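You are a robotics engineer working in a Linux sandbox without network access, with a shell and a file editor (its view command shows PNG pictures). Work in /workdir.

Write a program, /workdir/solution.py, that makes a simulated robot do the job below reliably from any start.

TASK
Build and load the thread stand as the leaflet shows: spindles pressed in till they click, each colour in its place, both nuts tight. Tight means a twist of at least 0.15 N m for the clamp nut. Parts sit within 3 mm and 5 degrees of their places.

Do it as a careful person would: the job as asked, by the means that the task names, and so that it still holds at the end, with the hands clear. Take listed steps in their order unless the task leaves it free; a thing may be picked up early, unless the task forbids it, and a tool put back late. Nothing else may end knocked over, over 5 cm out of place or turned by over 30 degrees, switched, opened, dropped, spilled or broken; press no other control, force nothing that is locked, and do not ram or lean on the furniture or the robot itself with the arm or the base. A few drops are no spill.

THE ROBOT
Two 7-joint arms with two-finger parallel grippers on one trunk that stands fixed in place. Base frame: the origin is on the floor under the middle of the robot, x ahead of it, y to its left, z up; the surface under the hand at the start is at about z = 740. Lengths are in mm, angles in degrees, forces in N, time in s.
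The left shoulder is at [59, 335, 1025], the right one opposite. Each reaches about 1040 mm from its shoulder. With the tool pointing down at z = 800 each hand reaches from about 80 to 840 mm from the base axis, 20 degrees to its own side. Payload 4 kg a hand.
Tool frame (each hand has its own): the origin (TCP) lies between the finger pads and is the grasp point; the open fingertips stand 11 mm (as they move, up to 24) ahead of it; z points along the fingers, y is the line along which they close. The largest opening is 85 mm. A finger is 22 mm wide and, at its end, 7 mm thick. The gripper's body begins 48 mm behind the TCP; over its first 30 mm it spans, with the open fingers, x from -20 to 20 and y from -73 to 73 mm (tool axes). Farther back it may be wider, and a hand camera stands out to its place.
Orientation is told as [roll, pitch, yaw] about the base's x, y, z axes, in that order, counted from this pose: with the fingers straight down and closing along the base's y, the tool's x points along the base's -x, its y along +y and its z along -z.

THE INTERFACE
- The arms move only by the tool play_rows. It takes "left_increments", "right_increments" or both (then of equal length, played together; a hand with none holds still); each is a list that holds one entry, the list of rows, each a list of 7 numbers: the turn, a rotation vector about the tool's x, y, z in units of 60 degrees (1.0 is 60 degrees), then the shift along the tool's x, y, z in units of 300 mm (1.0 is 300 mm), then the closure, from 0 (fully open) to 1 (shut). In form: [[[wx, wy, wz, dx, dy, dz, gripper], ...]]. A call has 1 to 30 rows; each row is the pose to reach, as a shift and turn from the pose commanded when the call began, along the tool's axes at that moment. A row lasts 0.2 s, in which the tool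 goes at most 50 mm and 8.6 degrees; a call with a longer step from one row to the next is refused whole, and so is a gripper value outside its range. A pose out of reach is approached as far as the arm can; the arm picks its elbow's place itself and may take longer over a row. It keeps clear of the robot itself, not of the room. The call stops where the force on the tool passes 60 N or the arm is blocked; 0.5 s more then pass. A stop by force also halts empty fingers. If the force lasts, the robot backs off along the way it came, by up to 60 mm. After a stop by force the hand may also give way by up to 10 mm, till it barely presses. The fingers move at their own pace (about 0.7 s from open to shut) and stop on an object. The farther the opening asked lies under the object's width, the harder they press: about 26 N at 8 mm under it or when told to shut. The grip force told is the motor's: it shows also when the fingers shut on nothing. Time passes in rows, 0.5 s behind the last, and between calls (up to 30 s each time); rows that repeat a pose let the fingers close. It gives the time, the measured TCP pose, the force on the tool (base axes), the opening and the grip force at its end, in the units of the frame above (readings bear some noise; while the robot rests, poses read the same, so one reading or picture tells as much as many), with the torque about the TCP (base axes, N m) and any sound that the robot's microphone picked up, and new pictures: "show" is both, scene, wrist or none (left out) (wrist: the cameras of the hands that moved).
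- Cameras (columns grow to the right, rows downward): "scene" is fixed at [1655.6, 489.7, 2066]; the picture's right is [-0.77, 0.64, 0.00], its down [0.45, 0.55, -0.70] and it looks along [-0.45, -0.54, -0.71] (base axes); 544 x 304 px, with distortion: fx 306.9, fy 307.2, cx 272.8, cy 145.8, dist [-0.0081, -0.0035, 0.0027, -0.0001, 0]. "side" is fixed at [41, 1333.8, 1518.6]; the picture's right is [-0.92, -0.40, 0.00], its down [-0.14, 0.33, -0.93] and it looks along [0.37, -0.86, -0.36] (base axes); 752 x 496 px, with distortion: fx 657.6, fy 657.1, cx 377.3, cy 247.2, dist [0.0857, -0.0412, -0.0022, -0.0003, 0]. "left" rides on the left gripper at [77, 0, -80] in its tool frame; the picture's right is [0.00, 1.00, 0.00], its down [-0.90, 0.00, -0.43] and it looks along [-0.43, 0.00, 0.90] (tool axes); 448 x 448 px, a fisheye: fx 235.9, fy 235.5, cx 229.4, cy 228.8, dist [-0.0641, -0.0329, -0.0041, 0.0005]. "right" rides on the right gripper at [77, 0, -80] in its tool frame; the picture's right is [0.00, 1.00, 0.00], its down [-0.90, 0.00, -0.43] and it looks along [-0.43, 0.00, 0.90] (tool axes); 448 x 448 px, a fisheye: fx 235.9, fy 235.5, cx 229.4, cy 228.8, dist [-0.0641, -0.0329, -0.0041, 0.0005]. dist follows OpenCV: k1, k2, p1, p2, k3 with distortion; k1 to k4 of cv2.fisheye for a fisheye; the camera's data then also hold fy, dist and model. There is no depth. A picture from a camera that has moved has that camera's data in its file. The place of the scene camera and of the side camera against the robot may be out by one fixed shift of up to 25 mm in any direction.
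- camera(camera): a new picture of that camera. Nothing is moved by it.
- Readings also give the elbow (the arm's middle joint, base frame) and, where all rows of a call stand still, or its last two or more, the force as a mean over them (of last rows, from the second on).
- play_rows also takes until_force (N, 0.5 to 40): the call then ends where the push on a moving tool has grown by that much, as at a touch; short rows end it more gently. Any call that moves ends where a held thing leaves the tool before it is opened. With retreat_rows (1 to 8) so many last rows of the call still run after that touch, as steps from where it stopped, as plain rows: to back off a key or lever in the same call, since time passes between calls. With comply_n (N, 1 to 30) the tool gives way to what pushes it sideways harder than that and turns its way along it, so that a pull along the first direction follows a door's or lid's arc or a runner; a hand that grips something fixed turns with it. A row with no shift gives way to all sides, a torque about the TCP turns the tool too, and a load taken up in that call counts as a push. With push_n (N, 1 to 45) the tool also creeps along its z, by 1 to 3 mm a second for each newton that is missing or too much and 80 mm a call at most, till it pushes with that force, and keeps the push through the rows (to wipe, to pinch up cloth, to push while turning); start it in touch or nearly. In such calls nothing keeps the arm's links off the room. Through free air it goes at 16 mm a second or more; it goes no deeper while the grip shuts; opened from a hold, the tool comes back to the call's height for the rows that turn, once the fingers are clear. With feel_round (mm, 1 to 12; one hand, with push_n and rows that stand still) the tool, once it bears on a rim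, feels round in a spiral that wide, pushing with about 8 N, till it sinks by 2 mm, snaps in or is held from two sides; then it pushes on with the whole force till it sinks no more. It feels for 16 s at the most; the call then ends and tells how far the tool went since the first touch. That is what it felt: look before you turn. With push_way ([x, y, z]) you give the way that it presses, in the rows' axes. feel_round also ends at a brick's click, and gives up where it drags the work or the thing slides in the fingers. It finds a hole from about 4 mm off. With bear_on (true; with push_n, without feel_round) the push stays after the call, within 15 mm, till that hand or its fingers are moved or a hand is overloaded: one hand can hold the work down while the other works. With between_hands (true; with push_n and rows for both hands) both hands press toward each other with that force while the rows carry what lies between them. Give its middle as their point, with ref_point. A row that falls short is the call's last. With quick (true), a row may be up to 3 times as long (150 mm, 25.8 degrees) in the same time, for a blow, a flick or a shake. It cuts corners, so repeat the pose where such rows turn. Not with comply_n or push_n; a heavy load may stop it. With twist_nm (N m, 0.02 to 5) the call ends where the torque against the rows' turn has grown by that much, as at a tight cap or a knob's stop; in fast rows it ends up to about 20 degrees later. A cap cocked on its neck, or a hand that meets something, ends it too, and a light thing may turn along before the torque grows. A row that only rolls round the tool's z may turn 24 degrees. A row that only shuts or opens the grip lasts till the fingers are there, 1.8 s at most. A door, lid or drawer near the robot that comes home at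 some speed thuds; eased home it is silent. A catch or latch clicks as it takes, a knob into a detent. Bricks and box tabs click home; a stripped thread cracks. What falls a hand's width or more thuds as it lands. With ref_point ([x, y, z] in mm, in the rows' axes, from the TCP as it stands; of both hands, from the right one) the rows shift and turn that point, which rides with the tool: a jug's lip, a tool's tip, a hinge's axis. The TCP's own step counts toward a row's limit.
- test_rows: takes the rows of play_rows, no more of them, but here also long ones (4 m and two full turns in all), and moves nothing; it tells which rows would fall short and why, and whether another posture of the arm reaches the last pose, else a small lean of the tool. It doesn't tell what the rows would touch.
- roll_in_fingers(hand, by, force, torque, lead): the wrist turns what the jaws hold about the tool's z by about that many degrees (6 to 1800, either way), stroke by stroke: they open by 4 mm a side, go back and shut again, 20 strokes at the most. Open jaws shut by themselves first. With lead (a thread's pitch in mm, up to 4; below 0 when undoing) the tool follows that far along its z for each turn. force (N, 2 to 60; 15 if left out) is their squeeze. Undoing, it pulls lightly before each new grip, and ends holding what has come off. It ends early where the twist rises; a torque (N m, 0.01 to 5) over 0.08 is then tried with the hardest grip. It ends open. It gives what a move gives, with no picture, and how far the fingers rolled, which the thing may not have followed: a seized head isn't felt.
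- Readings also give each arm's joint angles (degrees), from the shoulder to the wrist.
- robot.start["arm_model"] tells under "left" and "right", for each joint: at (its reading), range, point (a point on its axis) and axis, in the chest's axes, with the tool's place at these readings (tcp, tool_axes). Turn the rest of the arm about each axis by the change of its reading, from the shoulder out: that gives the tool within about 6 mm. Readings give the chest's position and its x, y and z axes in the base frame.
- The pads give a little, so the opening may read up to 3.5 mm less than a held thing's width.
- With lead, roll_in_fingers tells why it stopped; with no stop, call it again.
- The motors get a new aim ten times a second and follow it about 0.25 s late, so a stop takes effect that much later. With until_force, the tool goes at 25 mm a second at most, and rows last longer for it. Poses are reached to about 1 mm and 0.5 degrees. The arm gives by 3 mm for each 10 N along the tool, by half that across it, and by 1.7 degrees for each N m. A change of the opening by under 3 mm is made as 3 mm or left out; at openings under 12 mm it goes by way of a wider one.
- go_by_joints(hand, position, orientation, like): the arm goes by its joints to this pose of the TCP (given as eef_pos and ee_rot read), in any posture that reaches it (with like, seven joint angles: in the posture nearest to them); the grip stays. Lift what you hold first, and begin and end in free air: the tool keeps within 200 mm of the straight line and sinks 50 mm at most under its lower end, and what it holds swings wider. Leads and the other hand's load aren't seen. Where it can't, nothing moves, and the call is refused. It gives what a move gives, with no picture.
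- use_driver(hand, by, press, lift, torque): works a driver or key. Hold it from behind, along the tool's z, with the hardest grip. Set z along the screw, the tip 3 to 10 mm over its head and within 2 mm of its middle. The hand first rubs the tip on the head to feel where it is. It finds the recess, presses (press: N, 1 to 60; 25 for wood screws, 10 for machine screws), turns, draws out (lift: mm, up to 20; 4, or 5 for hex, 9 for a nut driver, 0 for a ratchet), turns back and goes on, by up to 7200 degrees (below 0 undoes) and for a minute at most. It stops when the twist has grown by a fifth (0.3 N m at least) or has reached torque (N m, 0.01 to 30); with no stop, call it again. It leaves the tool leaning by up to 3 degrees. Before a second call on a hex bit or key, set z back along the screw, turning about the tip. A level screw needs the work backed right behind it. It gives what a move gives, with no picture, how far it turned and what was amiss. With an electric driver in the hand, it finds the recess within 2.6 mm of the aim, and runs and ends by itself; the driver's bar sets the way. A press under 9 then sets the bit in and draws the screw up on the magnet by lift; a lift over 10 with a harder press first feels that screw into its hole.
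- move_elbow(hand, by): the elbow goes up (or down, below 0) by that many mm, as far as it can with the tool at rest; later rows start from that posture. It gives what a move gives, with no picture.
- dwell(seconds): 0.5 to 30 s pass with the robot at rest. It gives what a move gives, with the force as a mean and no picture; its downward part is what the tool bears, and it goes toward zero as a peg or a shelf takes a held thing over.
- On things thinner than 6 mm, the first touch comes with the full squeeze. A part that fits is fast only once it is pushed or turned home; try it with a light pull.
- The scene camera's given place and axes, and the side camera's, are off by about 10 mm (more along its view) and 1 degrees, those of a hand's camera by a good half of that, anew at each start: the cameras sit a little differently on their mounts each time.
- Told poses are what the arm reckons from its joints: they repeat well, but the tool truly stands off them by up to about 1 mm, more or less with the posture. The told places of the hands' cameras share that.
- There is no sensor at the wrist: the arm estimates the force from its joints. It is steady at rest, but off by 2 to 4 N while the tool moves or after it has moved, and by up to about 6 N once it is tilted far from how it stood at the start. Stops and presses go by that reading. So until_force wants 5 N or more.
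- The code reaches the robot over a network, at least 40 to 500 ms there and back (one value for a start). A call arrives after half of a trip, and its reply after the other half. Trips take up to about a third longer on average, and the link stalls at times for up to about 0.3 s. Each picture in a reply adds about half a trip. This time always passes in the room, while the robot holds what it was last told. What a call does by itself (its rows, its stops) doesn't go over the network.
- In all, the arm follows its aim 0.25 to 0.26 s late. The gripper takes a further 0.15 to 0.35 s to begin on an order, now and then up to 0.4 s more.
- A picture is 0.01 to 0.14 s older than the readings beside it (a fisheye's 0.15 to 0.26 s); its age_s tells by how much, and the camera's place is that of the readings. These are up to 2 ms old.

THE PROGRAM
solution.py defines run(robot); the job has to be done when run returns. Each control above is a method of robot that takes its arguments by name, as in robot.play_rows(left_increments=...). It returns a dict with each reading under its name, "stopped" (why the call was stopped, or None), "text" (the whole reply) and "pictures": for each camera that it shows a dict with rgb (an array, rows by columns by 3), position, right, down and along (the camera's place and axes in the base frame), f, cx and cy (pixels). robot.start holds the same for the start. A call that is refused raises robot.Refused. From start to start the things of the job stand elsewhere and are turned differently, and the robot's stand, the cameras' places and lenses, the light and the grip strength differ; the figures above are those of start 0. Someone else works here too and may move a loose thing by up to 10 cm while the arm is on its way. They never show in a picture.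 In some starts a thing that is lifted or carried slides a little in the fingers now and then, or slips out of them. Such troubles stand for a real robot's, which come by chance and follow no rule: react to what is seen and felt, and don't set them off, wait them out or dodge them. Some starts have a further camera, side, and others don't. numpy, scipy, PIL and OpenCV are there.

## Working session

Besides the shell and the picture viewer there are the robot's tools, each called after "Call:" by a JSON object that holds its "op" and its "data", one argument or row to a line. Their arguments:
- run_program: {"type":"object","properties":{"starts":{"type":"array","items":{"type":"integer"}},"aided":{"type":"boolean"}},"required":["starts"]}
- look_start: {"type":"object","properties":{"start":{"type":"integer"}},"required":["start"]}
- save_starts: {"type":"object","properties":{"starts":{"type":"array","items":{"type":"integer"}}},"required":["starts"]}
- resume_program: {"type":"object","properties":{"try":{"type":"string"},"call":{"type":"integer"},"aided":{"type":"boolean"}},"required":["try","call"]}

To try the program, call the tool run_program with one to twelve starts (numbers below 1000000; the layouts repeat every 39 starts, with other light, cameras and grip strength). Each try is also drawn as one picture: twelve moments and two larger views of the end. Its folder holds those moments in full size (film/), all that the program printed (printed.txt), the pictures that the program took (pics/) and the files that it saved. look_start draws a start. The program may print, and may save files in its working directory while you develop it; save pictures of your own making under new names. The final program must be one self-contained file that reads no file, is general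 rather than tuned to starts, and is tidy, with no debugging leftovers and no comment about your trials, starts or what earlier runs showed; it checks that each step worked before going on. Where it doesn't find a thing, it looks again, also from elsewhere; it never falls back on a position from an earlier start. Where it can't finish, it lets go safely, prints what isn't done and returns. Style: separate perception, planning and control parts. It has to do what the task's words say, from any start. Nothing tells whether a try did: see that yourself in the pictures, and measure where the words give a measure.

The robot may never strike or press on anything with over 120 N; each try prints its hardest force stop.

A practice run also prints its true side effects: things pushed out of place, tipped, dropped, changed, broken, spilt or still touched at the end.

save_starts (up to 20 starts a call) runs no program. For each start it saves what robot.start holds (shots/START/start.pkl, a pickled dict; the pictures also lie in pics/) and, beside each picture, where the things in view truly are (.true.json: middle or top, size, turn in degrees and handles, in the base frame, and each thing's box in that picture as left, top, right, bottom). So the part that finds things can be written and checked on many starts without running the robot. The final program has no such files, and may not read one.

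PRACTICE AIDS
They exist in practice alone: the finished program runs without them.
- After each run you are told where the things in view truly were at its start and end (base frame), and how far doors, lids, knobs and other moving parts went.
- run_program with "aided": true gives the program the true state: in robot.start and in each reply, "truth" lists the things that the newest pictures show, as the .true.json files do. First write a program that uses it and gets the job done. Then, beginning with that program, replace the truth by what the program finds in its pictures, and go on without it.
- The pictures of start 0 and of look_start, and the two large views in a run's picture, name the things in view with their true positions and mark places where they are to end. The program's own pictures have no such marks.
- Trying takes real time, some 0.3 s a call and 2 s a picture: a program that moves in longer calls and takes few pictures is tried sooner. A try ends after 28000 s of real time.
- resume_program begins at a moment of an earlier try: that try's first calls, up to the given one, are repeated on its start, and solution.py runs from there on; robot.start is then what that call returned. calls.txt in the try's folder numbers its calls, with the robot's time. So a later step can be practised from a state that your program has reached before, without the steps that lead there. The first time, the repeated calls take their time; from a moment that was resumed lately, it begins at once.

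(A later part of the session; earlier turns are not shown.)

```bash
cd /workdir && cat src/c_scene.py src/d_motion.py
```

```text
class Scene:
    """What is known of the table: its fixtures, the loose parts and those that are built in."""
    TABLE_TOP = box((-200, 1400), (-1000, 1000), (TABLE - 40, TABLE))
    WORKPLACE, WORKPLACE_HALF = np.array([550.0, 0.0, MAT_TOP]), (400, 700)

    def __init__(self):
        self.mounts = {hand: np.zeros(6) for hand in HANDS}
        self.base, self.bases = None, {}
        self.fixtures = {}
        self.loose, self.built, self.mistaken = [], [], []

    def view(self, picture, hand, tool, gap):
        middle = self.WORKPLACE if self.base is None else self.base[:3, 3]
        bench = middle * (1, 1, 0) + grid(spread(-200, 120, 20), spread(-400, 400, 20), (MAT_TOP,))
        return View(picture, hand, tool, gap, self.mounts[hand], bench)

    def solids(self, without=None):
        things = [*self.fixtures.values(), *self.built, *self.loose]
        return [self.TABLE_TOP] + [solid for thing in things if thing is not without for solid in thing.solids]

    def candidates(self, kind):
        return [thing for thing in self.loose if thing.kind is kind]

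    def lacking(self, kind):
        """How many things of a kind are not accounted for."""
        return sum(step.kind is kind for step in STEPS) - sum(thing.kind is kind for thing in self.loose + self.built)

    def is_on_base(self, thing):
        return (np.abs(apply(inverse(self.base), thing.middle)[:2]) < (85, 150)).all()

    def find_base(self, views):
        """Finds the base roughly, and which way round it stands by its orange seat. Returns whether it did."""
        search = Search(views, self.WORKPLACE, self.WORKPLACE_HALF, step=5.0)
        base = search.flat_thing(BASE)
        poses = base.pose @ BASE.symmetries
        orange = [search.layer("orange", BASE_TOP + SEAT[2])[norm((search.cells - apply(pose, SEAT))[..., :2]) < 18].sum()
                  for pose in poses]
        if base.support > 0.3 and max(orange) > 2 * min(orange) + 3:
            self.base = poses[np.argmax(orange)]
        return self.base is not None

    def calibrate(self, hand, views):
        """Finds how a hand's camera is mounted and where that hand has the base. Returns whether it did."""
        result = calibrate([view for view in views if view.hand == hand], self.base)
        if result:
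            self.bases[hand], self.mounts[hand] = result
            self.base = blend(self.bases[hand], self.base, 0.5 * (len(self.bases) - 1))
        return bool(result)

    def find_fixtures(self, views):
        search = Search(views, self.WORKPLACE, self.WORKPLACE_HALF, step=5.0)
        self.fixtures = {BASE: Thing(BASE, self.base)}
        for kind in (MAT, RACK, HOLDER, LEAFLET):
            thing = search.flat_thing(kind)
            self.fixtures[kind] = Thing(kind, thing.like(self.base), thing.support)
        self.loose = [thing for thing in self.loose if thing.kind is not POST]
        self.loose += self._holder_places()

    def _holder_places(self):
        holder = self.fixtures[HOLDER].pose
        return [Thing(POST, holder @ pose_of(place)) for place in HOLDER_PLACES]

    def find_parts(self, views, kinds, centre, half):
        """Looks within an area for the parts of these kinds that are not accounted for."""
        search = Search(views, centre, half)
        search.rule_out(self.fixtures[LEAFLET].solids + self.fixtures[HOLDER].solids)
        for thing in self.loose + self.built:
            search.rule_out(thing.solids if thing.middle[2] < LOOSE_TOP + 20 else [])
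        floors = [self.TABLE_TOP, *(self.fixtures[kind].solids[0] for kind in (MAT, RACK, BASE))]
        ground = height_under(floors, search.cells + POST_TOP * UP)
        for kind in filter(self.lacking, kinds):
            for thing in self._find(kind, search, ground):
                thing.views = nearest_views(views, thing.middle, 4)
                self.loose.append(thing)
                if kind is BAR and thing.pose[2, 3] > MAT_TOP + 5:
                    self.fixtures.setdefault(BAR_REST, Thing(BAR_REST, shifted(thing.pose, (BAR.levels[1] - thing.pose[2, 3]) * UP)))
                search.rule_out(thing.solids if thing.support > LIKELY else [])

    def _find(self, kind, search, ground):
        was_open = search.open.copy()
        search.rule_out([solid for thing in self.mistaken if thing.kind is kind for solid in thing.solids])
        if kind.levels:
            found = [search.flat_thing(kind, self.solids())]
            found = [thing for thing in found if thing.support > DOUBTFUL]
        else:
            found = search.loose_things(kind, self.lacking(kind), self.solids(), ground)
        search.open = was_open
        return found

    def recheck(self, thing, views):
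        """Fits a loose thing to fresh views as well. Returns whether they bear it out."""
        others = self.solids(without=thing)
        earlier = [view for view in thing.views if view.hand == views[0].hand][:3]
        seen = settled(settled(thing, views + earlier, others), views + earlier, others)
        support = support_in(views, seen, others)
        if support > DOUBTFUL:
            thing.pose, thing.support, thing.views = seen.pose, support, views + earlier
        return support > DOUBTFUL

    def shows_in_place(self, thing, views):
        """Whether the views show a part where it has been fitted."""
        seen = fitted(thing, views, (1.5, 1.5, 1.5, 1, 1, 1), self.solids(without=thing))
        return seen.support > DOUBTFUL and norm(seen.middle - thing.middle) < 3.5

    def hold_in(self, view, kind, hold):
        """The tool's pose in the frame of the thing that it holds, as the view shows it."""
        return hold


def support_in(views, thing, others):
    return fitted(thing, views, np.full(6, 0.3), others, reaches=(2, 2)).support


# ======================================================================================
# Planning
# ======================================================================================

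HEADROOM = 10.0


class Terrain:
    """The height of everything on the table as seen from above, in cells of a millimetre."""
    CORNER, CELLS = np.array([100, -800]), (1100, 1600)
    SKY = 2000.0

    def __init__(self, solids, floor=TABLE):
        self.heights = np.full(self.CELLS, floor, np.float32)
        self._widened = {0: self.heights}
        for solid in (solid for solid in solids if solid.corners()[:, 2].max() > floor):
            cells = self._cells(solid.corners())
            (x0, y0), (x1, y1) = cells.min(0), cells.max(0) + 1
            starts = grid(np.arange(x0, x1) + self.CORNER[0], np.arange(y0, y1) + self.CORNER[1], [self.SKY])
            window = self.heights[x0:x1, y0:y1]
            np.maximum(window, self.SKY - solid.entry(starts, -UP).reshape(window.shape), out=window)

    def _cells(self, points):
        return np.clip((points[..., :2] - self.CORNER + 0.5).astype(int), 0, np.subtract(self.CELLS, 1))

    def height(self, points, reach=0):
        """The greatest height within reach of each point."""
        reach = int(round(reach))
        if reach not in self._widened:
            shape = cv2.MORPH_ELLIPSE if reach < 7 else cv2.MORPH_RECT
            self._widened[reach] = cv2.dilate(self.heights, cv2.getStructuringElement(shape, (2 * reach + 1,) * 2))
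        cells = self._cells(points)
        return self._widened[reach][cells[..., 0], cells[..., 1]]

    def room(self, poses, shape, aside=1.0):
        """How far a shape could still sink from each pose, with its side margins scaled by aside."""
        room = np.full(len(poses), np.inf)
        for points, beside, under in shape:
            for part in np.array_split(np.arange(len(poses)), 1 + len(poses) * len(points) // 200000):
                placed = points @ poses[part, :3, :3].transpose(0, 2, 1) + poses[part, None, :3, 3]
                gaps = placed[..., 2] - self.height(placed, aside * beside)
                room[part] = np.minimum(room[part], gaps.min(1) - under)
        return room


class ArmModel:
    """The kinematics of one arm, from the robot's own description of it."""
    SWIVELS = (0, 15, 30, 45, -15, -30)
    LOWEST_ELBOW, NEAREST, FARTHEST_ACROSS = 1020.0, 150.0, 270.0

    def __init__(self, start, hand):
        told = start["arm_model"][hand]
        chest = pose_of(start["chest position"], np.transpose(start["chest axes"]))
        self.side = 1 if hand == "left" else -1
        self.at, self.limits = np.array(told["at"]), np.array(told["range"])
        self.points = apply(chest, told["point"])
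        self.axes = unit(np.array(told["axis"]) @ chest[:3, :3].T)
        self.tool = chest @ pose_of(told["tcp"], np.transpose(told["tool_axes"]))
        self.shoulder, elbow, wrist = self.points[[1, 3, 5]]
        self.upper, self.fore = norm(elbow - self.shoulder), norm(wrist - elbow)
        self.hand = norm(self.tool[:3, 3] - wrist)
        chain = self._chain(elbow, wrist, self.tool)
        self.signs = np.r_[1, np.sign(dot(chain[1:8], self.axes)), 1][:, None]
        self.offsets = self.at - self._twists(chain * self.signs)

    def _chain(self, elbow, wrist, tool):
        """The seven joint axes up to their signs, between a fixed and a tool-borne direction."""
        upper, fore, ahead = unit(elbow - self.shoulder), unit(wrist - elbow), tool[..., :3, 2]
        links = [X, self.axes[0], unit(cross(self.axes[0], upper)), upper,
                 unit(cross(upper, fore)), fore, unit(cross(fore, ahead)), ahead,
                 tool[..., :3, 0]]
        return np.stack(np.broadcast_arrays(*links), axis=-2)

    @staticmethod
    def _twists(chain):
        return angle_about(chain[..., 1:8, :], chain[..., :7, :], chain[..., 2:, :])

    def forward(self, joints):
        """The tool's pose, and a point on each joint's axis and that axis."""
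        motion, points, axes = np.eye(4), [], []
        for point, axis, change in zip(self.points, self.axes, joints - self.at):
            points.append(apply(motion, point))
            axes.append(motion[:3, :3] @ axis)
            motion = motion @ turn_about(point, axis, change)
        return motion @ self.tool, np.array(points), np.array(axes)

    def settle(self, joints, tool, steps=3):
        """The joints nearest to the given ones that put the tool at a pose, as the robot finds them."""
        for _ in range(steps):
            now, points, axes = self.forward(joints)
            jacobian = np.vstack([cross(axes, now[:3, 3] - points).T / 1000, axes.T])
            miss = np.r_[(tool - now)[:3, 3] / 1000, np.radians(turn_vector(tool @ inverse(now)))]
            joints = joints + np.degrees(np.linalg.pinv(jacobian) @ miss)
        return joints

    def spare(self, joints):
        """How many degrees the tightest joint has left, before a limit or a stretched posture."""
        left = np.minimum(joints - self.limits[:, 0], self.limits[:, 1] - joints).min(-1)
        return np.minimum.reduce([left, joints[..., 3] - 12, np.abs(joints[..., 5]) - 12])

    def can_follow(self, joints, poses):
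        """Whether the arm gets through the poses within its limits and with its elbow high."""
        for pose in poses:
            before, joints = joints, self.settle(joints, pose, steps=2)
            if (self.spare(joints) < min(3, self.spare(before) - 1) or np.abs(joints - before).max() > 40
                    or self.forward(joints)[1][3, 2] < self.LOWEST_ELBOW):
                return False
        return True

    def excess(self, tools):
        """How much farther out the wrist would be than it can with the elbow still bent."""
        return norm(tools[:, :3, 3] - self.hand * tools[:, :3, 2] - self.shoulder) - 0.98 * (self.upper + self.fore)

    def within_reach(self, tools):
        """The poses, each leaned about its TCP by as much as it takes to keep the elbow bent."""
        tools = np.array(tools)
        for _ in range(3):
            axes = unit(cross(tools[:, :3, 2], tools[:, :3, 3] - self.shoulder))
            lean = axes * np.maximum(self.excess(tools), 0)[:, None] / self.hand
            tools[:, :3, :3] = Rotation.from_rotvec(lean).as_matrix() @ tools[:, :3, :3]
        return tools

    def postures(self, tools, swivel):
        """Joints and elbow heights for tool poses, with the elbow swung outward by swivel."""
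        wrist = tools[..., :3, 3] - self.hand * tools[..., :3, 2]
        span, line = norm(wrist - self.shoulder)[..., None], unit(wrist - self.shoulder)
        along = (self.upper ** 2 - self.fore ** 2 + span ** 2) / (2 * span)
        outward = unit(cross(UP, line))
        angle = np.radians(swivel)
        bend = np.cos(angle) * cross(line, outward) + np.sin(angle) * self.side * outward
        elbow = self.shoulder + along * line + np.sqrt(np.maximum(self.upper ** 2 - along ** 2, 1)) * bend
        joints = self._twists(self._chain(elbow, wrist, tools) * self.signs) + self.offsets
        return (joints + 180) % 360 - 180, elbow[..., 2]

    def solve(self, tools, rise=0.0, swivels=SWIVELS):
        """For each pose the best joints and their cost, which is infinite out of reach.

        With rise, the arm must also be able to lift the tool straight up by that much.
        """
        best, cost = np.zeros((len(tools), 7)), np.full(len(tools), np.inf)
        ends = tools[:, None, :3, 3] - np.array([[0], [self.hand]]) * tools[:, None, :3, 2]
        crowded = ((ends[..., 0] < self.NEAREST) | (self.side * ends[..., 1] < -self.FARTHEST_ACROSS)).any(1)
        for swivel in swivels:
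            joints, height = self.postures(tools, swivel)
            spare = self.spare(joints)
            if rise:
                above, _ = self.postures(shifted(tools, rise * UP), swivel)
                spare = np.minimum(spare, self.spare(above))
                spare[np.abs(above - joints).max(-1) > 60] = 0
            value = abs(swivel - 7) / 40 + np.maximum(24 - spare, 0) / 8 + np.maximum(1140 - height, 0) / 60
            value[crowded | (spare < 5) | (height < self.LOWEST_ELBOW + 40)] = np.inf
            better = value < cost
            best[better], cost[better] = joints[better], value[better]
        return best, cost


def in_steps(poses, shift=40.0, angle=7.5, roll=20.0):
    """The poses that follow the first, thinned out or filled in to steps of at most these sizes."""
    def size(start, end):
        rotation = turn_vector(inverse(start) @ end)
        is_roll = norm(rotation[:2]) < 0.02 and norm((end - start)[:3, 3]) < 3
        return max(norm((end - start)[:3, 3]) / shift, norm(rotation) / (roll if is_roll else angle))

    steps = []
    for start, end in zip(poses, poses[1:]):
        count = max(1, int(np.ceil(size(start, end) - 1e-6)))
        steps += [blend(start, end, (i + 1) / count) for i in range(count)]
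    return steps


def way_over(model, poses, shape, terrain):
    """The poses raised so that the shape clears the terrain, with a lift before and a descent after."""
    poses = np.array(poses)
    heights = poses[:, 2, 3]
    needed = heights - terrain.room(poses, shape, aside=2.0) + HEADROOM
    needed = np.maximum(ndimage.maximum_filter1d(needed, 3), heights)
    level = np.minimum(np.maximum.accumulate(needed), np.maximum.accumulate(needed[::-1])[::-1])
    lift, descent = (shifted(np.tile(poses[end], (4, 1, 1)), np.outer(np.arange(4) / 4 * (level - heights)[end], UP))
                     for end in (0, -1))
    way = model.within_reach([*lift[1:], *shifted(poses, np.outer(level - heights, UP)), *descent[:0:-1]])
    return [poses[0], *way, poses[-1]]


def route(model, joints, start, goal, shape, terrain, then=()):
    """Steps that take the tool over the terrain to the goal, or None if this posture leads nowhere.

    The arm must be able to go on from there through the poses in then.
    """
    joints = model.settle(joints, start)
    ends, costs = zip(*(model.solve(goal[None], swivels=[swivel]) for swivel in model.SWIVELS))
    ends, costs = np.vstack(ends), np.concatenate(costs)
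    costs += np.abs(ends - joints).max(1) / 60
    for end in ends[np.argsort(costs)[:min(3, np.isfinite(costs).sum())]]:
        end = model.settle(end, goal)
        count = max(np.abs(end - joints).max() / 2, norm((goal - start)[:3, 3]) / 8, 2)
        shares = spread(0, 1, 1 / count)
        curved = np.array([model.forward(joints + share * (end - joints))[0] for share in shares])
        curved[0], curved[-1] = start, goal
        straight = curved.copy()
        straight[:, :3, 3] = start[:3, 3] + np.outer(shares, (goal - start)[:3, 3])
        for poses in (straight, curved):
            steps = in_steps(thinned(way_over(model, poses, shape, terrain)))
            if model.can_follow(joints, steps + in_steps([goal, *then])):
                return steps
    return None


def thinned(poses):
    """As few of the poses as still keep to their path."""
    kept, passed = [poses[0]], []
    for pose, following in zip(poses[1:], poses[2:]):
        passed.append(pose)
        line = (following - kept[-1])[:3, 3]
        aside = norm(cross(np.array(passed)[:, :3, 3] - kept[-1][:3, 3], unit(line))).max()
        if norm(line) > 40 or aside > 1.5 or norm(turn_vector(inverse(kept[-1]) @ following)) > 7.5:
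            kept.append(pose)
            passed = []
    return kept + [poses[-1]]


def viewpoint(model, joints, target, distance, terrain, sight=-UP, yaws=range(0, 360, 15)):
    """A tool pose that puts the camera at a distance from the target, looking along sight if it can."""
    outward = unit((target - model.shoulder) * (1, 1, 0))
    tools, costs = [], []
    for lean, extra, yaw in grid((0, 0.2, 0.4, 0.7), (0, 50, 100), yaws):
        ahead = unit(unit(sight) + lean * outward)
        tilt = turn(unit(cross(-UP, ahead)), angle_between(-UP, ahead))
        rotation = (tilt @ turn(UP, yaw))[:3, :3] @ TOOL_DOWN
        tools.append(pose_of(target - (distance + extra) * ahead - rotation @ LENS_IN_TOOL, rotation))
        costs.append(4 * lean + extra / 40)
    tools = np.array(tools)
    ends, effort = model.solve(tools)
    costs = costs + effort + np.abs(ends - joints).max(1) / 60
    for index in np.argsort(costs)[:np.isfinite(costs).sum()]:
        if terrain.room(tools[[index]], hand_shape(FULL_GAP), aside=2.0)[0] > HEADROOM:
            return tools[index]
    return None
```

```bash
cd /workdir && cat src/d_grasp.py src/f_arm.py
```

```text
BACK_OFF, STEEPEST = 35.0, 72.0
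# Ever tighter ways to work: the room between each open finger and the thing, a scale for the side margins, a cost.
TIGHTNESS = ((7.0, 2.4, 0.0), (7.0, 1.6, 0.6), (7.0, 1.0, 1.5), (4.5, 1.0, 3.0), (3.0, 0.4, 7.0))


@lru_cache(maxsize=None)
def holds_on(kind, grip):
    """Tool poses in a kind's frame, by lean and offset, and their costs: infinite where the pads bear badly."""
    tip, line = fingertip(grip.width), np.outer(spread(*grip.span, 0.5), UP)
    skin = apply(inverse(grip.frame), kind.skin)
    wide = np.abs(skin[:, 1]) > grip.width / 2 + 1.2
    on_pad = grid(spread(-21, 21, 3), (0,), tip - spread(-8, 26, 2))
    poses, costs = [], []
    for lean in spread(-150, 150, 10):
        pose = shifted(turn(Y, 180 + lean), line.mean(0))
        x, _, z = (apply(inverse(pose), line) + on_pad[:, None]).T
        bearing = ramp(np.minimum.reduce([PAD_WIDTH / 2 - np.abs(x), tip - z, z - tip + PAD_LENGTH]), 0, 4)
        share = bearing.sum(0) / min(len(line), 40)
        aside = np.abs((bearing * x).sum(0)) / (bearing.sum(0) + 0.1)
        points = apply(inverse(pose), skin) + on_pad[:, None]
        fouls = (np.abs(points[:, wide, 0]) < PAD_WIDTH / 2 + 2.5) & (points[:, wide, 2] < tip + 2.5)
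        fouls = fouls.any(1) | (points[..., 2] < -30).any(1) | (share < 0.42)
        poses.append(grip.frame @ shifted(np.tile(pose, (len(on_pad), 1, 1)), -on_pad @ pose[:3, :3].T))
        costs.append(np.where(fouls, np.inf, grip.cost + 3 * np.maximum(1.2 - share, 0) + aside / 5))
    return np.array(poses), np.array(costs)


def is_axial(holds):
    """Whether the tool's z lies on the held thing's axis."""
    return (holds[..., 2, 2] < -0.999) & (norm(holds[..., :2, 3]) < 1.4)


def awkwardness(tools):
    """A cost for leaning the tool, and more so for fingers that do not close on the level."""
    lean = angle_between(tools[..., :3, 2], -UP)
    return np.where(lean < STEEPEST, (lean / 45) ** 2 + 3 * np.abs(tools[..., 2, 1]), np.inf)


def backed_off(tool, by=BACK_OFF):
    return tool @ pose_of(-by * UP)


def room_to_work(terrain, tool, width, opening, aside):
    """How much lower the tool could be and still come in open, close on a width, open again and leave."""
    way_in = np.array([backed_off(tool, by) for by in spread(0, BACK_OFF, 18)])
    return min(terrain.room(way_in, hand_shape(opening), aside).min(),
               terrain.room(tool[None], hand_shape(width), aside)[0])


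def hover_over(model, tool, terrain):
    """Where the hand, wide open, has a good look at the place where it grips."""
    hover = shifted(backed_off(tool), 35 * UP)
    lack = max(0.0, -terrain.room(hover[None], hand_shape(FULL_GAP), aside=1.5)[0])
    return model.within_reach([shifted(hover, lack * UP)])[0]


@dataclass
class Stop:
    """One end of a move: the thing's pose there, and how wide the fingers may open."""
    pose: np.ndarray
    opening: float


@dataclass
class Move:
    """A thing carried by one hand. The hold is the tool's pose in the thing's frame."""
    thing: Thing
    hand: str
    grip: Grip
    hold: np.ndarray
    start: Stop
    end: Stop
    cost: float = 0.0
    rest: np.ndarray = None         # where it comes to rest if it is only set down

    @property
    def shape(self):
        return (*hand_shape(self.grip.width), (apply(inverse(self.hold), self.thing.kind.skin), 4.0, 2.0))

    def lack_of_room(self, stop, terrain):
        return max(0.0, -room_to_work(terrain, stop.pose @ self.hold, self.grip.width, stop.opening, aside=0.4))

    def adapt(self, terrain):
        """Aims anew at the thing, which has been seen again. Returns whether the move still suits it."""
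        aim = self.start.pose @ self.hold
        self.start.pose = self.thing.like(self.start.pose)
        change, lack = inverse(aim) @ self.start.pose @ self.hold, self.lack_of_room(self.start, terrain)
        self.hold = shifted(self.hold, lack * self.start.pose[2, :3])
        return lack < 3 and norm(change[:3, 3]) < 12 and norm(turn_vector(change)) < 10

    def close_at(self, tool):
        """Notes where the fingers truly closed; they centre the thing between them."""
        self.hold = self.hold @ pose_of(apply(inverse(self.start.pose @ self.hold), tool[:3, 3]) * (1, 0, 1))


class Reach:
    """What it costs each hand to have a thing in its fingers: by hand, site, twin, lean and offset."""

    def __init__(self, planner, width, stances, holds, is_open):
        self.terrain, self.width, self.stances = planner.terrain, width, stances
        self.tools = stances[:, :, None, None] @ holds
        costs = np.where(is_open, awkwardness(self.tools), np.inf)
        is_open, (room, aside, _) = np.isfinite(costs), TIGHTNESS[-1]
        clears = self.terrain.room(self.tools[is_open], hand_shape(width + 2 * room, coarse=True), aside) > 0
        costs[is_open] += np.where(clears, 0, np.inf)
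        is_open = np.isfinite(costs).any(-1)
        self.costs = np.array([costs] * len(HANDS))
        for model, costs in zip(planner.models, self.costs):
            effort = model.solve(self.tools[is_open][:, 0], rise=65)[1]
            costs[is_open] += (effort + planner.whim(len(effort)))[:, None]
        self.least, self.openings = self.costs.min(2), {}

    def best(self, hand, site, lean, offset):
        """The stop at the cheapest twin, if that has had its close check. Otherwise it gets that now."""
        site = min(site, len(self.stances) - 1)
        twin = self.costs[hand, site, :, lean, offset].argmin()
        entry, extra = (site, twin, lean, offset), np.inf
        if entry in self.openings:
            return Stop(self.stances[site, twin], self.openings[entry])
        for room, aside, cost in TIGHTNESS:
            if room_to_work(self.terrain, self.tools[entry], self.width, self.width + 2 * room, aside) > 0:
                self.openings[entry], extra = self.width + 2 * room, cost
                break
        self.costs[(slice(None), *entry)] += extra
        self.least[:, site] = self.costs[:, site].min(1)
        return None


class Leg:
    """The ways to carry a thing in one grip between two sets of stances, each by site and twin."""
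    OFFSETS = 6

    def __init__(self, planner, grip, starts, ends, axial=False):
        self.thing, self.grip = planner.thing, grip
        holds, costs = holds_on(self.thing.kind, grip)
        ranks = np.where(is_axial(holds) | (not axial), costs, np.inf)
        for stances in (starts, ends):
            samples, is_open = stances[::-(-len(stances) // 8)].reshape(-1, 1, 4, 4), np.isfinite(ranks)
            ranks[is_open] += self._fingertip_costs(planner.terrain, samples @ holds[is_open]).min(0)
        chosen = np.arange(len(holds))[:, None], np.argsort(ranks, axis=1)[:, :self.OFFSETS]
        self.holds, self.costs = holds[chosen], costs[chosen] + planner.hand_costs[:, None, None, None]
        self.ends = [Reach(planner, grip.width, stances, self.holds, np.isfinite(ranks[chosen]))
                     for stances in (starts, ends)]

    def _fingertip_costs(self, terrain, tools):
        """A quick guess at the cost of each tool pose, from the room at its fingertips alone."""
        leaning, costs = awkwardness(tools), np.full(tools.shape[:-2], np.inf)
        is_open = np.isfinite(leaning)
        for room, aside, cost in TIGHTNESS[::-2]:
            inner, outer = self.grip.width / 2, self.grip.width / 2 + room + 7.5
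            tips = grid((-PAD_WIDTH / 2, PAD_WIDTH / 2), (-outer, -inner, inner, outer), [fingertip(self.grip.width)])
            is_open[is_open] = terrain.room(tools[is_open], [(tips, *FINGER_MARGINS)], aside) > 0
            costs[is_open] = leaning[is_open] + cost
        return costs

    def totals(self):
        """The costs by hand, site, lean and offset."""
        return self.ends[0].least + self.ends[1].least + self.costs

    def move(self, site):
        """The cheapest move for a site, or None if that was still to be checked."""
        totals = self.totals()[:, site]
        hand, lean, offset = np.unravel_index(totals.argmin(), totals.shape)
        stops = [reach.best(hand, site, lean, offset) for reach in self.ends]
        return Move(self.thing, HANDS[hand], self.grip, self.holds[lean, offset], *stops) if all(stops) else None


class Planner:
    """Finds how one thing gets to a place: straight there, or by way of a free spot on the mat."""
    DETOUR = 3.0

    def __init__(self, thing, terrain, models, busy_hand, setbacks):
        self.thing, self.kind, self.terrain, self.models = thing, thing.kind, terrain, models
        self.hand_costs = np.array([0.5 * (hand != busy_hand) for hand in HANDS])
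        self.setbacks, self.random = setbacks, np.random.default_rng(setbacks)
        level = axis_pose(thing.pose[:3, 3], thing.pose[:3, 2])
        self.starts = (thing.like(level) @ self.kind.symmetries)[None]

    def whim(self, count):
        """Costs by chance, so that another way is tried after setbacks."""
        return 0.7 * self.setbacks * self.random.random(count)

    def _last_leg(self, starts, place):
        ends = place @ self.kind.symmetries[:len(self.kind.symmetries) // (1 + self.kind.reversible)]
        return Leg(self, self.kind.grips[0], starts, ends[None], axial=self.kind is NUT)

    @staticmethod
    def _cheapest(legs, costs, limit=np.inf):
        """The site at which the legs together cost least, and the first leg's move for it."""
        while True:
            totals = costs + sum(leg.totals().min((0, 2, 3)) for leg in legs)
            site = totals.argmin()
            if totals[site] >= limit:
                return site, None
            moves = [leg.move(site) for leg in legs]
            if all(moves):
                moves[0].cost = totals[site]
                return site, moves[0]

    def direct(self, place):
        return self._cheapest([self._last_leg(self.starts, place)], 0.0)[1]

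    def by_detour(self, place, limit):
        """A move that sets the thing down where it is easier to take on, for a cost under the limit, or None."""
        sites = [(spot, azimuth) for spot in self._free_spots(place) for azimuth in range(0, 360, 20)]
        far = np.array([norm(spot - self.thing.middle) + norm(spot - place[:3, 3]) for spot, _ in sites])
        best, both_ways = None, np.array([np.eye(4), turn(UP, 180)])
        for let_go, rest in self.kind.set_down if sites else ():
            ends, rests = (np.array([shifted(resting(self.kind, tilt, azimuth), spot) @ both_ways
                                     for spot, azimuth in sites]) for tilt in (let_go, rest))
            is_halfway = self.kind.reversible and rest
            onward = [] if is_halfway else [self._last_leg(rests, place)]
            costs = self.DETOUR + far / 1000 + (let_go - rest) / 40 + 12 * bool(is_halfway)
            for grip in self.kind.grips:
                if limit > costs.min() + grip.cost + 3:
                    site, move = self._cheapest([Leg(self, grip, self.starts, shifted(ends, UP)), *onward], costs, limit)
                    if move:
                        best, limit, move.rest = move, move.cost, rests[site, 0]
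        return best

    def _free_spots(self, place, count=10):
        """Spots on the mat, well apart, that have the most room around them."""
        spots = place[:3, 3] * (1, 1, 0) + grid(spread(-260, 260, 13), spread(-450, 450, 15), (MAT_TOP,))
        reach = self.kind.size / 2
        is_free = np.abs(self.terrain.height(spots, reach + 4) - MAT_TOP) < 1.5
        for offset in (reach + 25) * circle(8):
            is_free &= self.terrain.height(spots + offset) > MAT_TOP - 1.5
        room = sum(self.terrain.height(spots, reach + more) < MAT_TOP + 20 for more in (20, 45, 80))
        upright = shifted(np.tile(pose_of(rotation=TOOL_DOWN), (len(spots), 1, 1)), spots + 30 * UP)
        is_free &= np.any([model.excess(upright) < -30 for model in self.models], axis=0)
        merit, chosen = np.where(is_free, room - norm(spots - place[:3, 3]) / 200, -np.inf), []
        while len(chosen) < count and np.isfinite(merit.max()):
            chosen.append(spots[merit.argmax()])
            merit[norm(spots - chosen[-1]) < 85] = -np.inf
        return chosen


def best_move(planners, place):
    """The cheapest first move for any of the things, or None."""
    best = min(filter(None, [planner.direct(place) for planner in planners]), key=lambda move: move.cost, default=None)
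    for planner in planners:
        if best is None or best.cost > (8 if best.rest is None else 11):
            best = planner.by_detour(place, best.cost if best else np.inf) or best
    return best


# ======================================================================================
# Control
# ======================================================================================

class Setback(Exception):
    """A step did not go as planned; the job looks again and goes on from what it finds."""


class Arm:
    """One arm of the robot: its readings, its commanded pose and its elementary moves."""
    ROWS, TOUCH = 30, 10.0

    def __init__(self, robot, hand):
        self.robot, self.hand = robot, hand
        self.model = ArmModel(robot.start, hand)
        self.reply = robot.start
        self.pose = self.measured
        self.opening = FULL_GAP
        self.clicked = False

    def reading(self, name):
        return np.array(self.reply[f"{self.hand}_{name}"], float)

    @property
    def measured(self):
        rotation = Rotation.from_euler("xyz", self.reading("ee_rot"), degrees=True).as_matrix()
        return pose_of(self.reading("eef_pos"), rotation @ TOOL_DOWN)

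    @property
    def joints(self):
        return self.reading("joint angles")

    @property
    def gap(self):
        return float(self.reading("finger_gap"))

    def holds(self, width):
        return self.opening == 0 and abs(self.gap - width) < min(3.5, 0.7 * width)

    def _row(self, pose):
        step = inverse(self.pose) @ pose
        closure = np.clip(1 - self.opening / FULL_GAP, 0, 1)
        return np.r_[turn_vector(step) / 60, step[:3, 3] / 300, closure].tolist()

    def _call(self, control, **arguments):
        try:
            self.reply = getattr(self.robot, control)(**arguments)
        except self.robot.Refused as refusal:
            raise Setback(f"the robot refused a move: {refusal}") from refusal
        self.clicked |= bool(re.search(r"heard:.*(snap|click)", self.reply["text"]))

    def play(self, steps, **options):
        """Goes through the steps. Returns whether it came to their end."""
        while steps:
            part, steps = steps[:self.ROWS], steps[self.ROWS:]
            self._call("play_rows", **{f"{self.hand}_increments": [[self._row(pose) for pose in part]]}, **options)
            if self.reply["stopped"] or "push_n" in options or "out of reach" in self.reply["text"]:
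                self.pose = self.measured
                return False
            in_free_air = not options and norm(self.reading("wrist_force")) < 5
            self.pose = blend(part[-1], self.measured, 0.3 * in_free_air)
        return True

    def follow(self, steps):
        if not self.play(steps):
            raise Setback(f"the {self.hand} hand did not get there: {self.reply['stopped'] or 'out of reach'}")

    def move(self, *poses, pace=25.0):
        """Goes straight from pose to pose, at most pace mm in a row."""
        self.follow(in_steps([self.pose, *poses], pace))

    def set_gap(self, opening):
        if opening != self.opening:
            self.opening = opening
            self.play([self.pose])

    def feel_toward(self, pose):
        """Goes slowly toward a pose till it touches something, and rests there without pressing."""
        if self.play(in_steps([self.pose, pose], 4.0), until_force=self.TOUCH):
            if norm((self.measured - pose)[:3, 3]) > 1.5:
                self.play([shifted(pose, (self.measured - pose)[:3, 3])])

    def press_down(self, force, **options):
        self.play([self.pose] * 6, push_n=force, push_way=(-UP @ self.pose[:3, :3]).tolist(), **options)

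    def roll(self, by, **options):
        """Turns what the fingers hold, stroke by stroke. Returns how far they rolled."""
        self._call("roll_in_fingers", hand=self.hand, by=by, **options)
        self.pose, self.opening = self.measured, self.gap
        return abs(float(re.search(r"fingers rolled: *(-?[\d.]+)", self.reply["text"]).group(1)))

    def travel(self, goal, shape, terrain, then=()):
        """Goes over the terrain to the goal and comes to rest there."""
        steps = route(self.model, self.joints, self.pose, goal, shape, terrain, then)
        self.follow((steps or self._change_posture(goal, shape, terrain, then)) + [goal] * 2)

    def _change_posture(self, goal, shape, terrain, then):
        """Swings the elbow, in free air, to where the way to the goal is open. Returns that way."""
        free = shifted(self.pose, max(0.0, 60 - terrain.room(self.pose[None], shape, aside=2.0)[0]) * UP)
        for swivel in self.model.SWIVELS:
            joints, cost = self.model.solve(free[None], swivels=[swivel])
            if np.isfinite(cost[0]) and route(self.model, joints[0], free, goal, shape, terrain, then):
                self.move(free)
                angles = Rotation.from_matrix(free[:3, :3] @ TOOL_DOWN).as_euler("xyz", degrees=True)
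                self._call("go_by_joints", hand=self.hand, position=free[:3, 3].tolist(), orientation=angles.tolist(),
                           like=self.model.settle(joints[0], free).tolist())
                self.pose = self.measured
                steps = route(self.model, self.joints, self.pose, goal, shape, terrain, then)
                if steps:
                    return steps
        raise Setback(f"the {self.hand} arm finds no way there")
```

```bash
cd /workdir && cat src/g_job.py src/dev.py
```

```text
class Lookout:
    """Moves the hands' cameras about, one arm at a time, and hands their pictures to the scene."""
    OVERVIEWS = ((520, 0), (560, -220), (560, 220), (700, 0), (400, 0))
    SURVEY = ((130, 200), (130, 400), (-20, 460), (-170, 400), (-20, 300), (-170, 180))
    CLOSE_SURVEY = grid((-200, -60, 80, 200), (70, 210, 350, 490))
    BASE_VIEWS = ((280, 0, 0, 15), (210, 0.25, -0.55, 60), (220, 0, 0.45, 120), (160, 0, 0, 180))
    PARTS = (BAR, *sorted(CONES, key=lambda kind: kind.look == "pale"), SPINDLE, NUT, BOBBIN, POST)

    def __init__(self, robot):
        self.robot, self.scene = robot, Scene()
        self.arms = {hand: Arm(robot, hand) for hand in HANDS}
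        self.out = list(HANDS)      # the hands that are over the table
        self.unseen_top = POST_TOP  # how high things may reach that the scene does not know

    def airspace(self):
        return Terrain(self.scene.solids(), floor=self.unseen_top)

    def park(self, hand):
        arm = self.arms[hand]
        side = arm.model.side
        arm.opening = FULL_GAP
        arm.travel(pose_of((330, 480 * side, 1100), turn(UP, 90 * side)[:3, :3] @ TOOL_DOWN),
                   hand_shape(FULL_GAP), self.airspace())
        self.out.remove(hand)

    def use(self, hand):
        """The arm of a hand, once the other is out of its way."""
        for other in set(self.out) - {hand}:
            self.park(other)
        self.out = [hand]
        return self.arms[hand]

    def picture(self, arm):
        picture = self.robot.camera(camera=arm.hand)["pictures"][arm.hand]
        return self.scene.view(picture, arm.hand, arm.measured, arm.gap)

    def look(self, hand, target, distance, **wishes):
        """A list with a view of the target, which is empty if the camera cannot get there."""
        arm, airspace = self.use(hand), self.airspace()
        pose = viewpoint(arm.model, arm.joints, np.asarray(target, float), distance, airspace, **wishes)
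        if pose is None:
            return []
        try:
            arm.opening = FULL_GAP
            arm.travel(pose, hand_shape(FULL_GAP), airspace)
        except Setback:
            return []
        return [self.picture(arm)]

    def sweep(self, spots, distance):
        """Views of the spots, given from the base and mirrored, each side by the hand that belongs to it."""
        views = []
        for hand in sorted(HANDS, key=lambda hand: hand not in self.out):
            side = self.arms[hand].model.side
            for x, y in spots:
                target = (self.scene.base[0, 3] + x, self.scene.base[1, 3] + side * y, MAT_TOP)
                views += self.look(hand, target, distance, yaws=side * np.arange(60, 200, 15))
        return views

    def look_around(self, point, distance=250, reach=45):
        """Views of a point from three sides."""
        hand = self.out[0]
        if self.arms[hand].model.side * point[1] < -150:
            hand = HANDS[1 - HANDS.index(hand)]
        sides = [direction(azimuth) for azimuth in (180, 60, -60)]
        return sum((self.look(hand, point + reach * side, distance, sight=-UP - 0.3 * side) for side in sides), [])

    def survey(self):
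        """Finds the base, the fixtures and the parts, and how each camera is mounted."""
        for x, y in self.OVERVIEWS:
            views = self.look("right", (x, y, MAT_TOP), 380)
            if views and self.scene.find_base(views):
                break
        else:
            raise Setback("the base is not to be seen")
        views = self.sweep(self.SURVEY, 310)
        self.scene.find_fixtures(views)
        self.unseen_top = LOOSE_TOP
        for hand in HANDS:
            views += self._calibrate(hand, views)
        self.scene.find_fixtures(views)
        self._search_table(views, self.PARTS)
        if any(map(self.scene.lacking, self.PARTS)):
            self._search_table(self.sweep(self.CLOSE_SURVEY, 240), self.PARTS)

    def _calibrate(self, hand, earlier):
        model, middle, views = self.arms[hand].model, self.scene.base[:3, 3], []
        outward = unit((middle - model.shoulder) * (1, 1, 0))
        for farther in (0, 30, 60):
            for distance, ahead, aside, yaw in self.BASE_VIEWS:
                sight = ahead * outward + aside * model.side * cross(UP, outward) - UP
                views += self.look(hand, middle, distance + farther, sight=sight,
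                                   yaws=model.side * (yaw + np.array([-15, 0, 15])))
            if self.scene.calibrate(hand, earlier + views):
                return views
        raise Setback(f"the {hand} camera does not make out the base's holes")

    def _search_table(self, views, kinds):
        self.scene.find_parts(views, kinds, self.scene.base[:3, 3] + 10 * X, (260, 590))

    def search_near(self, kind, point):
        point = np.r_[point[:2], MAT_TOP]
        self.scene.find_parts(self.look_around(point), [kind], point, (190, 190))

    def find(self, kind):
        """The loose parts of a kind; if none is known, it looks over the whole table, and then more closely."""
        for spots, distance in ((self.SURVEY, 310), (self.CLOSE_SURVEY, 240)):
            if not self.scene.candidates(kind):
                self._search_table(self.sweep(spots, distance), [kind])
        return self.scene.candidates(kind)


class Job:
    """Takes the leaflet's steps in their order, each until it has worked."""
    MOVES = 10
    CLICK_FORCE, SEEK_FORCE, SEEK_WIDTH = 25.0, 12.0, 6.0
    THREAD_LENGTH, THREAD_LEAD, TIGHT = 6.0, 0.8, 0.25

    def __init__(self, robot):
        self.lookout = Lookout(robot)
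        self.scene = self.lookout.scene
        self.steps = list(STEPS)
        self.carried = None     # the move whose thing is in the fingers
        self.astray = None      # where a thing was last known that is no longer there

    def run(self):
        self.lookout.survey()
        while self.steps:
            self.take(self.steps[0])
            self.steps.pop(0)

    def finish(self):
        """Puts back what a hand still holds and takes the hands clear."""
        for _ in range(3):
            try:
                self.put_back()
                for hand in list(self.lookout.out):
                    self.lookout.park(hand)
                return
            except Setback as setback:
                print(f"While clearing the hands: {setback}")

    def take(self, step):
        setbacks = 0
        for _ in range(self.MOVES):
            try:
                self.put_back()
                if self.astray is not None:
                    point, self.astray = self.astray, None
                    self.lookout.search_near(step.kind, point)
                move = self.plan(step, setbacks)
                self.pick(move)
                if move.rest is None:
                    return self.fit(move, step)
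                self.set_down(move, move.end, move.rest)
            except Setback as setback:
                print(f"Setback with {step.name}: {setback}")
                setbacks += 1
        raise Setback(f"{step.name} could not be fitted")

    def plan(self, step, setbacks):
        things = self.lookout.find(step.kind)
        if not things:
            raise LookupError(f"{step.name} is not to be found")
        in_the_way = [thing for thing in things if self.scene.is_on_base(thing)]
        models = [arm.model for arm in self.lookout.arms.values()]
        planners = [Planner(thing, Terrain(self.scene.solids(without=thing)), models, self.lookout.out[0], setbacks)
                    for thing in in_the_way or things]
        move = best_move(planners, self.scene.base @ step.place)
        if move is None:
            self.lose(planners[0].thing)
            raise Setback("there is no way to grip it as it was seen")
        return move

    def lose(self, thing):
        self.scene.loose.remove(thing)
        self.astray = thing.middle

    def pick(self, move):
        """Has a last look at the thing from above it, and grips it."""
        arm, thing, tool = self.lookout.use(move.hand), move.thing, move.start.pose @ move.hold
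        arm.opening = FULL_GAP
        hover = hover_over(arm.model, tool, Terrain(self.scene.solids()))
        arm.travel(hover, hand_shape(FULL_GAP), self.lookout.airspace(), then=[backed_off(tool), tool])
        if not self.scene.recheck(thing, [self.lookout.picture(arm)]):
            self.lose(thing)
            raise Setback("it is not where it was seen")
        if not move.adapt(Terrain(self.scene.solids(without=thing))):
            raise Setback("it lies otherwise than it seemed")
        tool = move.start.pose @ move.hold
        arm.set_gap(move.start.opening)
        arm.move(shifted(backed_off(tool), 20 * UP), backed_off(tool))
        arm.feel_toward(tool)
        if norm((arm.measured - tool)[:3, 3]) < 3.5:
            arm.set_gap(0)
        if not arm.holds(move.grip.width):
            self.lose(thing)
            self.withdraw(arm, move.start.opening)
            raise Setback("the fingers did not get hold of it")
        move.close_at(arm.measured)
        self.scene.loose.remove(thing)
        self.carried = move

    def withdraw(self, arm, opening):
        """Lets go, draws the fingers off and opens them wide. Returns the view from there."""
        tool = arm.pose
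        arm.set_gap(opening)
        self.carried = None
        arm.move(backed_off(tool), hover_over(arm.model, tool, Terrain(self.scene.solids())), pace=18)
        arm.set_gap(FULL_GAP)
        return self.lookout.picture(arm)

    def lower(self, move, stop, is_exact=False):
        """Carries the thing over a stop and lowers it till it touches. Returns its height above the stop."""
        arm, terrain, tool = self.lookout.arms[move.hand], Terrain(self.scene.solids()), stop.pose @ move.hold
        rise = (max(0.0, -terrain.room(tool[None], move.shape[-1:])[0]) + 6) * UP
        arm.travel(shifted(tool, rise), move.shape, terrain, then=[tool, hover_over(arm.model, tool, terrain)])
        move.hold = self.scene.hold_in(self.lookout.picture(arm), move.thing.kind, move.hold)
        if is_exact and move.lack_of_room(stop, terrain) > 3:
            raise Setback("it has slid in the fingers")
        if norm((stop.pose @ move.hold - tool)[:3, 3]) > 0.7:
            arm.move(shifted(stop.pose @ move.hold, rise))
        arm.clicked = False
        arm.feel_toward(shifted(stop.pose @ move.hold, -6 * UP))
        return self.height(move, stop)

    def height(self, move, stop):
        """How far the thing in the fingers stands above a stop."""
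        arm = self.lookout.arms[move.hand]
        if not arm.holds(move.grip.width):
            raise Setback("it has slipped out of the fingers")
        return (arm.measured @ inverse(move.hold) - stop.pose)[2, 3]

    def set_down(self, move, stop, rest):
        arm, thing = self.lookout.arms[move.hand], move.thing
        if self.lower(move, stop) > 8:
            arm.press_down(self.SEEK_FORCE, feel_round=self.SEEK_WIDTH)
        thing.pose = rest
        self.scene.loose.append(thing)
        thing.views = [self.withdraw(arm, stop.opening)]

    def put_back(self):
        """Empties the hand after a setback: the thing goes back to where it came from, or has been dropped."""
        move = self.carried
        if move and self.lookout.arms[move.hand].holds(move.grip.width):
            self.set_down(move, move.start, move.start.pose)
        elif move:
            arm = self.lookout.arms[move.hand]
            self.astray = arm.pose[:3, 3]
            self.withdraw(arm, move.start.opening)

    def fit(self, move, step):
        """Lowers the thing into its place, makes it fast and sees that it is there."""
        arm, thing, stop = self.lookout.arms[move.hand], move.thing, move.end
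        stop.pose = self.scene.bases[move.hand] @ inverse(self.scene.base) @ stop.pose
        proud = self.THREAD_LENGTH if step.kind is NUT else 0.0
        force = self.CLICK_FORCE if step.kind is SPINDLE else self.SEEK_FORCE
        if self.lower(move, stop, is_exact=True) > proud + 3:
            arm.press_down(force, feel_round=self.SEEK_WIDTH)
        if step.kind is SPINDLE and not arm.clicked and self.height(move, stop) < 6:
            arm.press_down(force)
        if not (arm.clicked if step.kind is SPINDLE else self.height(move, stop) < proud + 3):
            raise Setback("it does not go home")
        if step.kind is NUT:
            self.tighten(arm)
        thing.pose = stop.pose
        self.scene.built.append(thing)
        views = [self.withdraw(arm, stop.opening)]
        if not (self.scene.shows_in_place(thing, views)
                or self.scene.shows_in_place(thing, self.lookout.look_around(thing.middle, 200, 0) or views)):
            self.scene.built.remove(thing)
            self.astray = thing.middle
            raise Setback("it does not show in its place")

    def tighten(self, arm):
        rolled = 0.0
        while rolled < 4000:
            rolled += max(arm.roll(1800, lead=self.THREAD_LEAD, torque=self.TIGHT), 100)
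            if "twist" in (arm.reply["stopped"] or ""):
                return
            if arm.reply["stopped"]:
                break
        arm.set_gap(0)
        raise Setback("it does not get tight")


def run(robot):
    job = Job(robot)
    try:
        job.run()
    except (Setback, LookupError) as trouble:
        print(f"Stopped: {trouble}. Not done: {', '.join(step.name for step in job.steps)}.")
    job.finish()


# ---- development hooks (not part of the final program)
import pickle as _pickle, time as _time, traceback as _tb
_log = open('log.txt', 'w'); _D = dict(views=[], events=[], truth=None, t=0.0, t0=_time.time())
def _f(a, n=1): return str(np.round(np.asarray(a, float), n).tolist()).replace(' ', '')
def log(*a):
    _log.write('%6.1f ' % _D['t'] + ' '.join(map(str, a)) + '\n'); _log.flush()
_print = print
def print(*a):
    log('!!', *a); _print('%.0f' % _D['t'], *[str(x)[:150] for x in a])
_NAMES = {'spindle': 'cone spindle', 'bobbin': 'spare bobbin', 'nut': 'clamp nut', 'guide bar': 'thread guide bar', 'post': 'square post'}
def _true(thing, truth=None):
    n = _NAMES.get(thing.kind.name, thing.kind.name.replace('cone', 'mini cone'))
    T = [t for t in (truth or _D['truth'] or []) if t['name'] == n]
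    if not T: return 'no truth'
    t = min(T, key=lambda t: norm(thing.middle - t['centre']))
    return 'true-seen %s tilt %s/%.0f' % (_f(np.array(t['centre']) - thing.middle), t['tilt'], thing.tilt)
def _save():
    _pickle.dump(dict(views=_D['views'], events=_D['events']), open('dev.pkl', 'wb'))
def _things(ts): return [(t.kind.name, t.pose.copy(), float(t.support)) for t in ts]
def _event(name, scene, **kw):
    _D['events'].append(dict(name=name, t=_D['t'], truth=_D['truth'], base=scene.base, bases=dict(scene.bases), mounts=dict(scene.mounts), fixtures=_things(scene.fixtures.values()), loose=_things(scene.loose), built=_things(scene.built), **kw))
def _wrap(cls, name):
    def deco(f):
        old = getattr(cls, name); setattr(cls, name, lambda self, *a, **k: f(old, self, *a, **k))
    return deco
class _Robot:
    def __init__(s, r): s.r = r; s.start = r.start; s.Refused = r.Refused
    def __getattr__(s, name):
        def call(**kw):
            o = getattr(s.r, name)(**kw)
            if o.get('truth'): _D['truth'] = o['truth']
            if 'time' in o: _D['t'] = o['time']
            if name != 'camera':
                h = kw.get('hand') or ('left' if 'left_increments' in kw else 'right')
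                rows = kw.get(h + '_increments', [[]])[0]; opt = {k: v for k, v in kw.items() if 'increments' not in k and k not in ('push_way', 'position', 'orientation', 'like', 'hand')}
                extra = [l[:160] for l in o['text'].split('\n') if l and not l.startswith(('left_', 'right_', 'time', 'chest')) and 'joints allow' not in l]
                log('    >', name[:4], h[0], len(rows), opt or '', _f(o[h + '_eef_pos']), _f(o[h + '_ee_rot'], 0), 'F', _f(o[h + '_wrist_force'], 0), 'gap', o[h + '_finger_gap'], extra or '')
            return o
        return call
@_wrap(Scene, 'view')
def _(old, self, picture, hand, tool, gap):
    v = old(self, picture, hand, tool, gap); v.n = len(_D['views'])
    p = {k: picture[k] for k in ('position', 'right', 'down', 'along', 'f', 'fy', 'cx', 'cy', 'dist')}
    p['png'] = cv2.imencode('.png', np.ascontiguousarray(picture['rgb']))[1]
    _D['views'].append(dict(pic=p, hand=hand, tool=tool, gap=gap, t=_D['t'], truth=_D['truth'])); return v
@_wrap(Scene, 'find_base')
def _(old, self, views):
    r = old(self, views); log('base', r and _f(self.base[:3, 3])); return r
@_wrap(Scene, 'calibrate')
def _(old, self, hand, views):
    r = old(self, hand, views); log('calibrate', hand, r and (_f(self.bases[hand][:3, 3]), _f(angle_about(UP, X, self.bases[hand][:3, 0]), 2), _f(self.mounts[hand]))); return r
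@_wrap(Scene, 'find_fixtures')
def _(old, self, views):
    old(self, views); log('fixtures', [(k.name, _f(t.pose[:3, 3] - self.base[:3, 3]), _f(angle_about(UP, X, t.pose[:3, 0])), _f(t.support, 2)) for k, t in self.fixtures.items()])
@_wrap(Scene, 'find_parts')
def _(old, self, views, kinds, centre, half):
    before = list(self.loose); _event('search', self, views=[v.n for v in views], kinds=[k.name for k in kinds], centre=centre, half=half)
    t = _time.time(); old(self, views, kinds, centre, half); log('search', _f(centre, 0), half, len(views), 'views %.0fs' % (_time.time() - t))
    T = sum((_D['views'][v.n]['truth'] or [] for v in views), [])
    for th in self.loose:
        if th not in before: log('  found', th.kind.name, _f(th.middle, 0), '%.2f' % th.support, _true(th, T))
    _save()
@_wrap(Scene, 'recheck')
def _(old, self, thing, views):
    _event('recheck', self, index=self.loose.index(thing), views=[v.n for v in views], earlier=[v.n for v in thing.views]); m = thing.middle
    r = old(self, thing, views); log('recheck', r, 'view', views[0].n, '%.2f' % thing.support, 'moved', _f(thing.middle - m), _true(thing)); return r
@_wrap(Scene, 'shows_in_place')
def _(old, self, thing, views):
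    _event('in_place', self, index=self.built.index(thing), views=[v.n for v in views])
    r = old(self, thing, views); log('in place', r, 'view', views[0].n, _true(thing)); _save(); return r
@_wrap(Scene, 'hold_in')
def _(old, self, view, kind, hold, *a):
    _event('hold', self, views=[view.n], kind=kind.name, hold=hold)
    r = old(self, view, kind, hold, *a); a, b = (Thing(kind, view.tool @ inverse(h)) for h in (hold, r))
    log('hold view', view.n, 'change', _f(b.middle - a.middle), '%.1f' % angle_between(a.pose[:3, 2], b.pose[:3, 2]), _true(b)); return r
@_wrap(Job, 'plan')
def _(old, self, step, setbacks):
    _event('plan', self.scene, step=step.name, busy=self.lookout.out[0]); t = _time.time(); m = old(self, step, setbacks)
    tilt = lambda p: '%.0f' % angle_between((p.pose @ m.hold)[:3, 2], -UP)
    log('PLAN', step.name, m.hand, 'direct' if m.rest is None else 'detour to %s tilt %.0f' % (_f(m.end.pose[:3, 3], 0), angle_between(m.end.pose[:3, 2], UP)), 'cost %.1f' % m.cost, 'from', _f(m.thing.middle, 0), 'tilt %.0f' % m.thing.tilt, 'tool', tilt(m.start), tilt(m.end), 'hold', _f(m.hold[:3, 3]), 'w', m.grip.width, m.start.opening, m.end.opening, '%.1fs' % (_time.time() - t), 'real %.0f' % (_time.time() - _D['t0']))
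    return m
@_wrap(Job, 'height')
def _(old, self, move, pose):
    r = old(self, move, pose); log('height %.1f' % r); return r
_run = run
def run(robot):
    try: _run(_Robot(robot))
    except Exception: log(_tb.format_exc()); _print(_tb.format_exc()[-600:])
    log('END real %.0f' % (_time.time() - _D['t0'])); _save()
```

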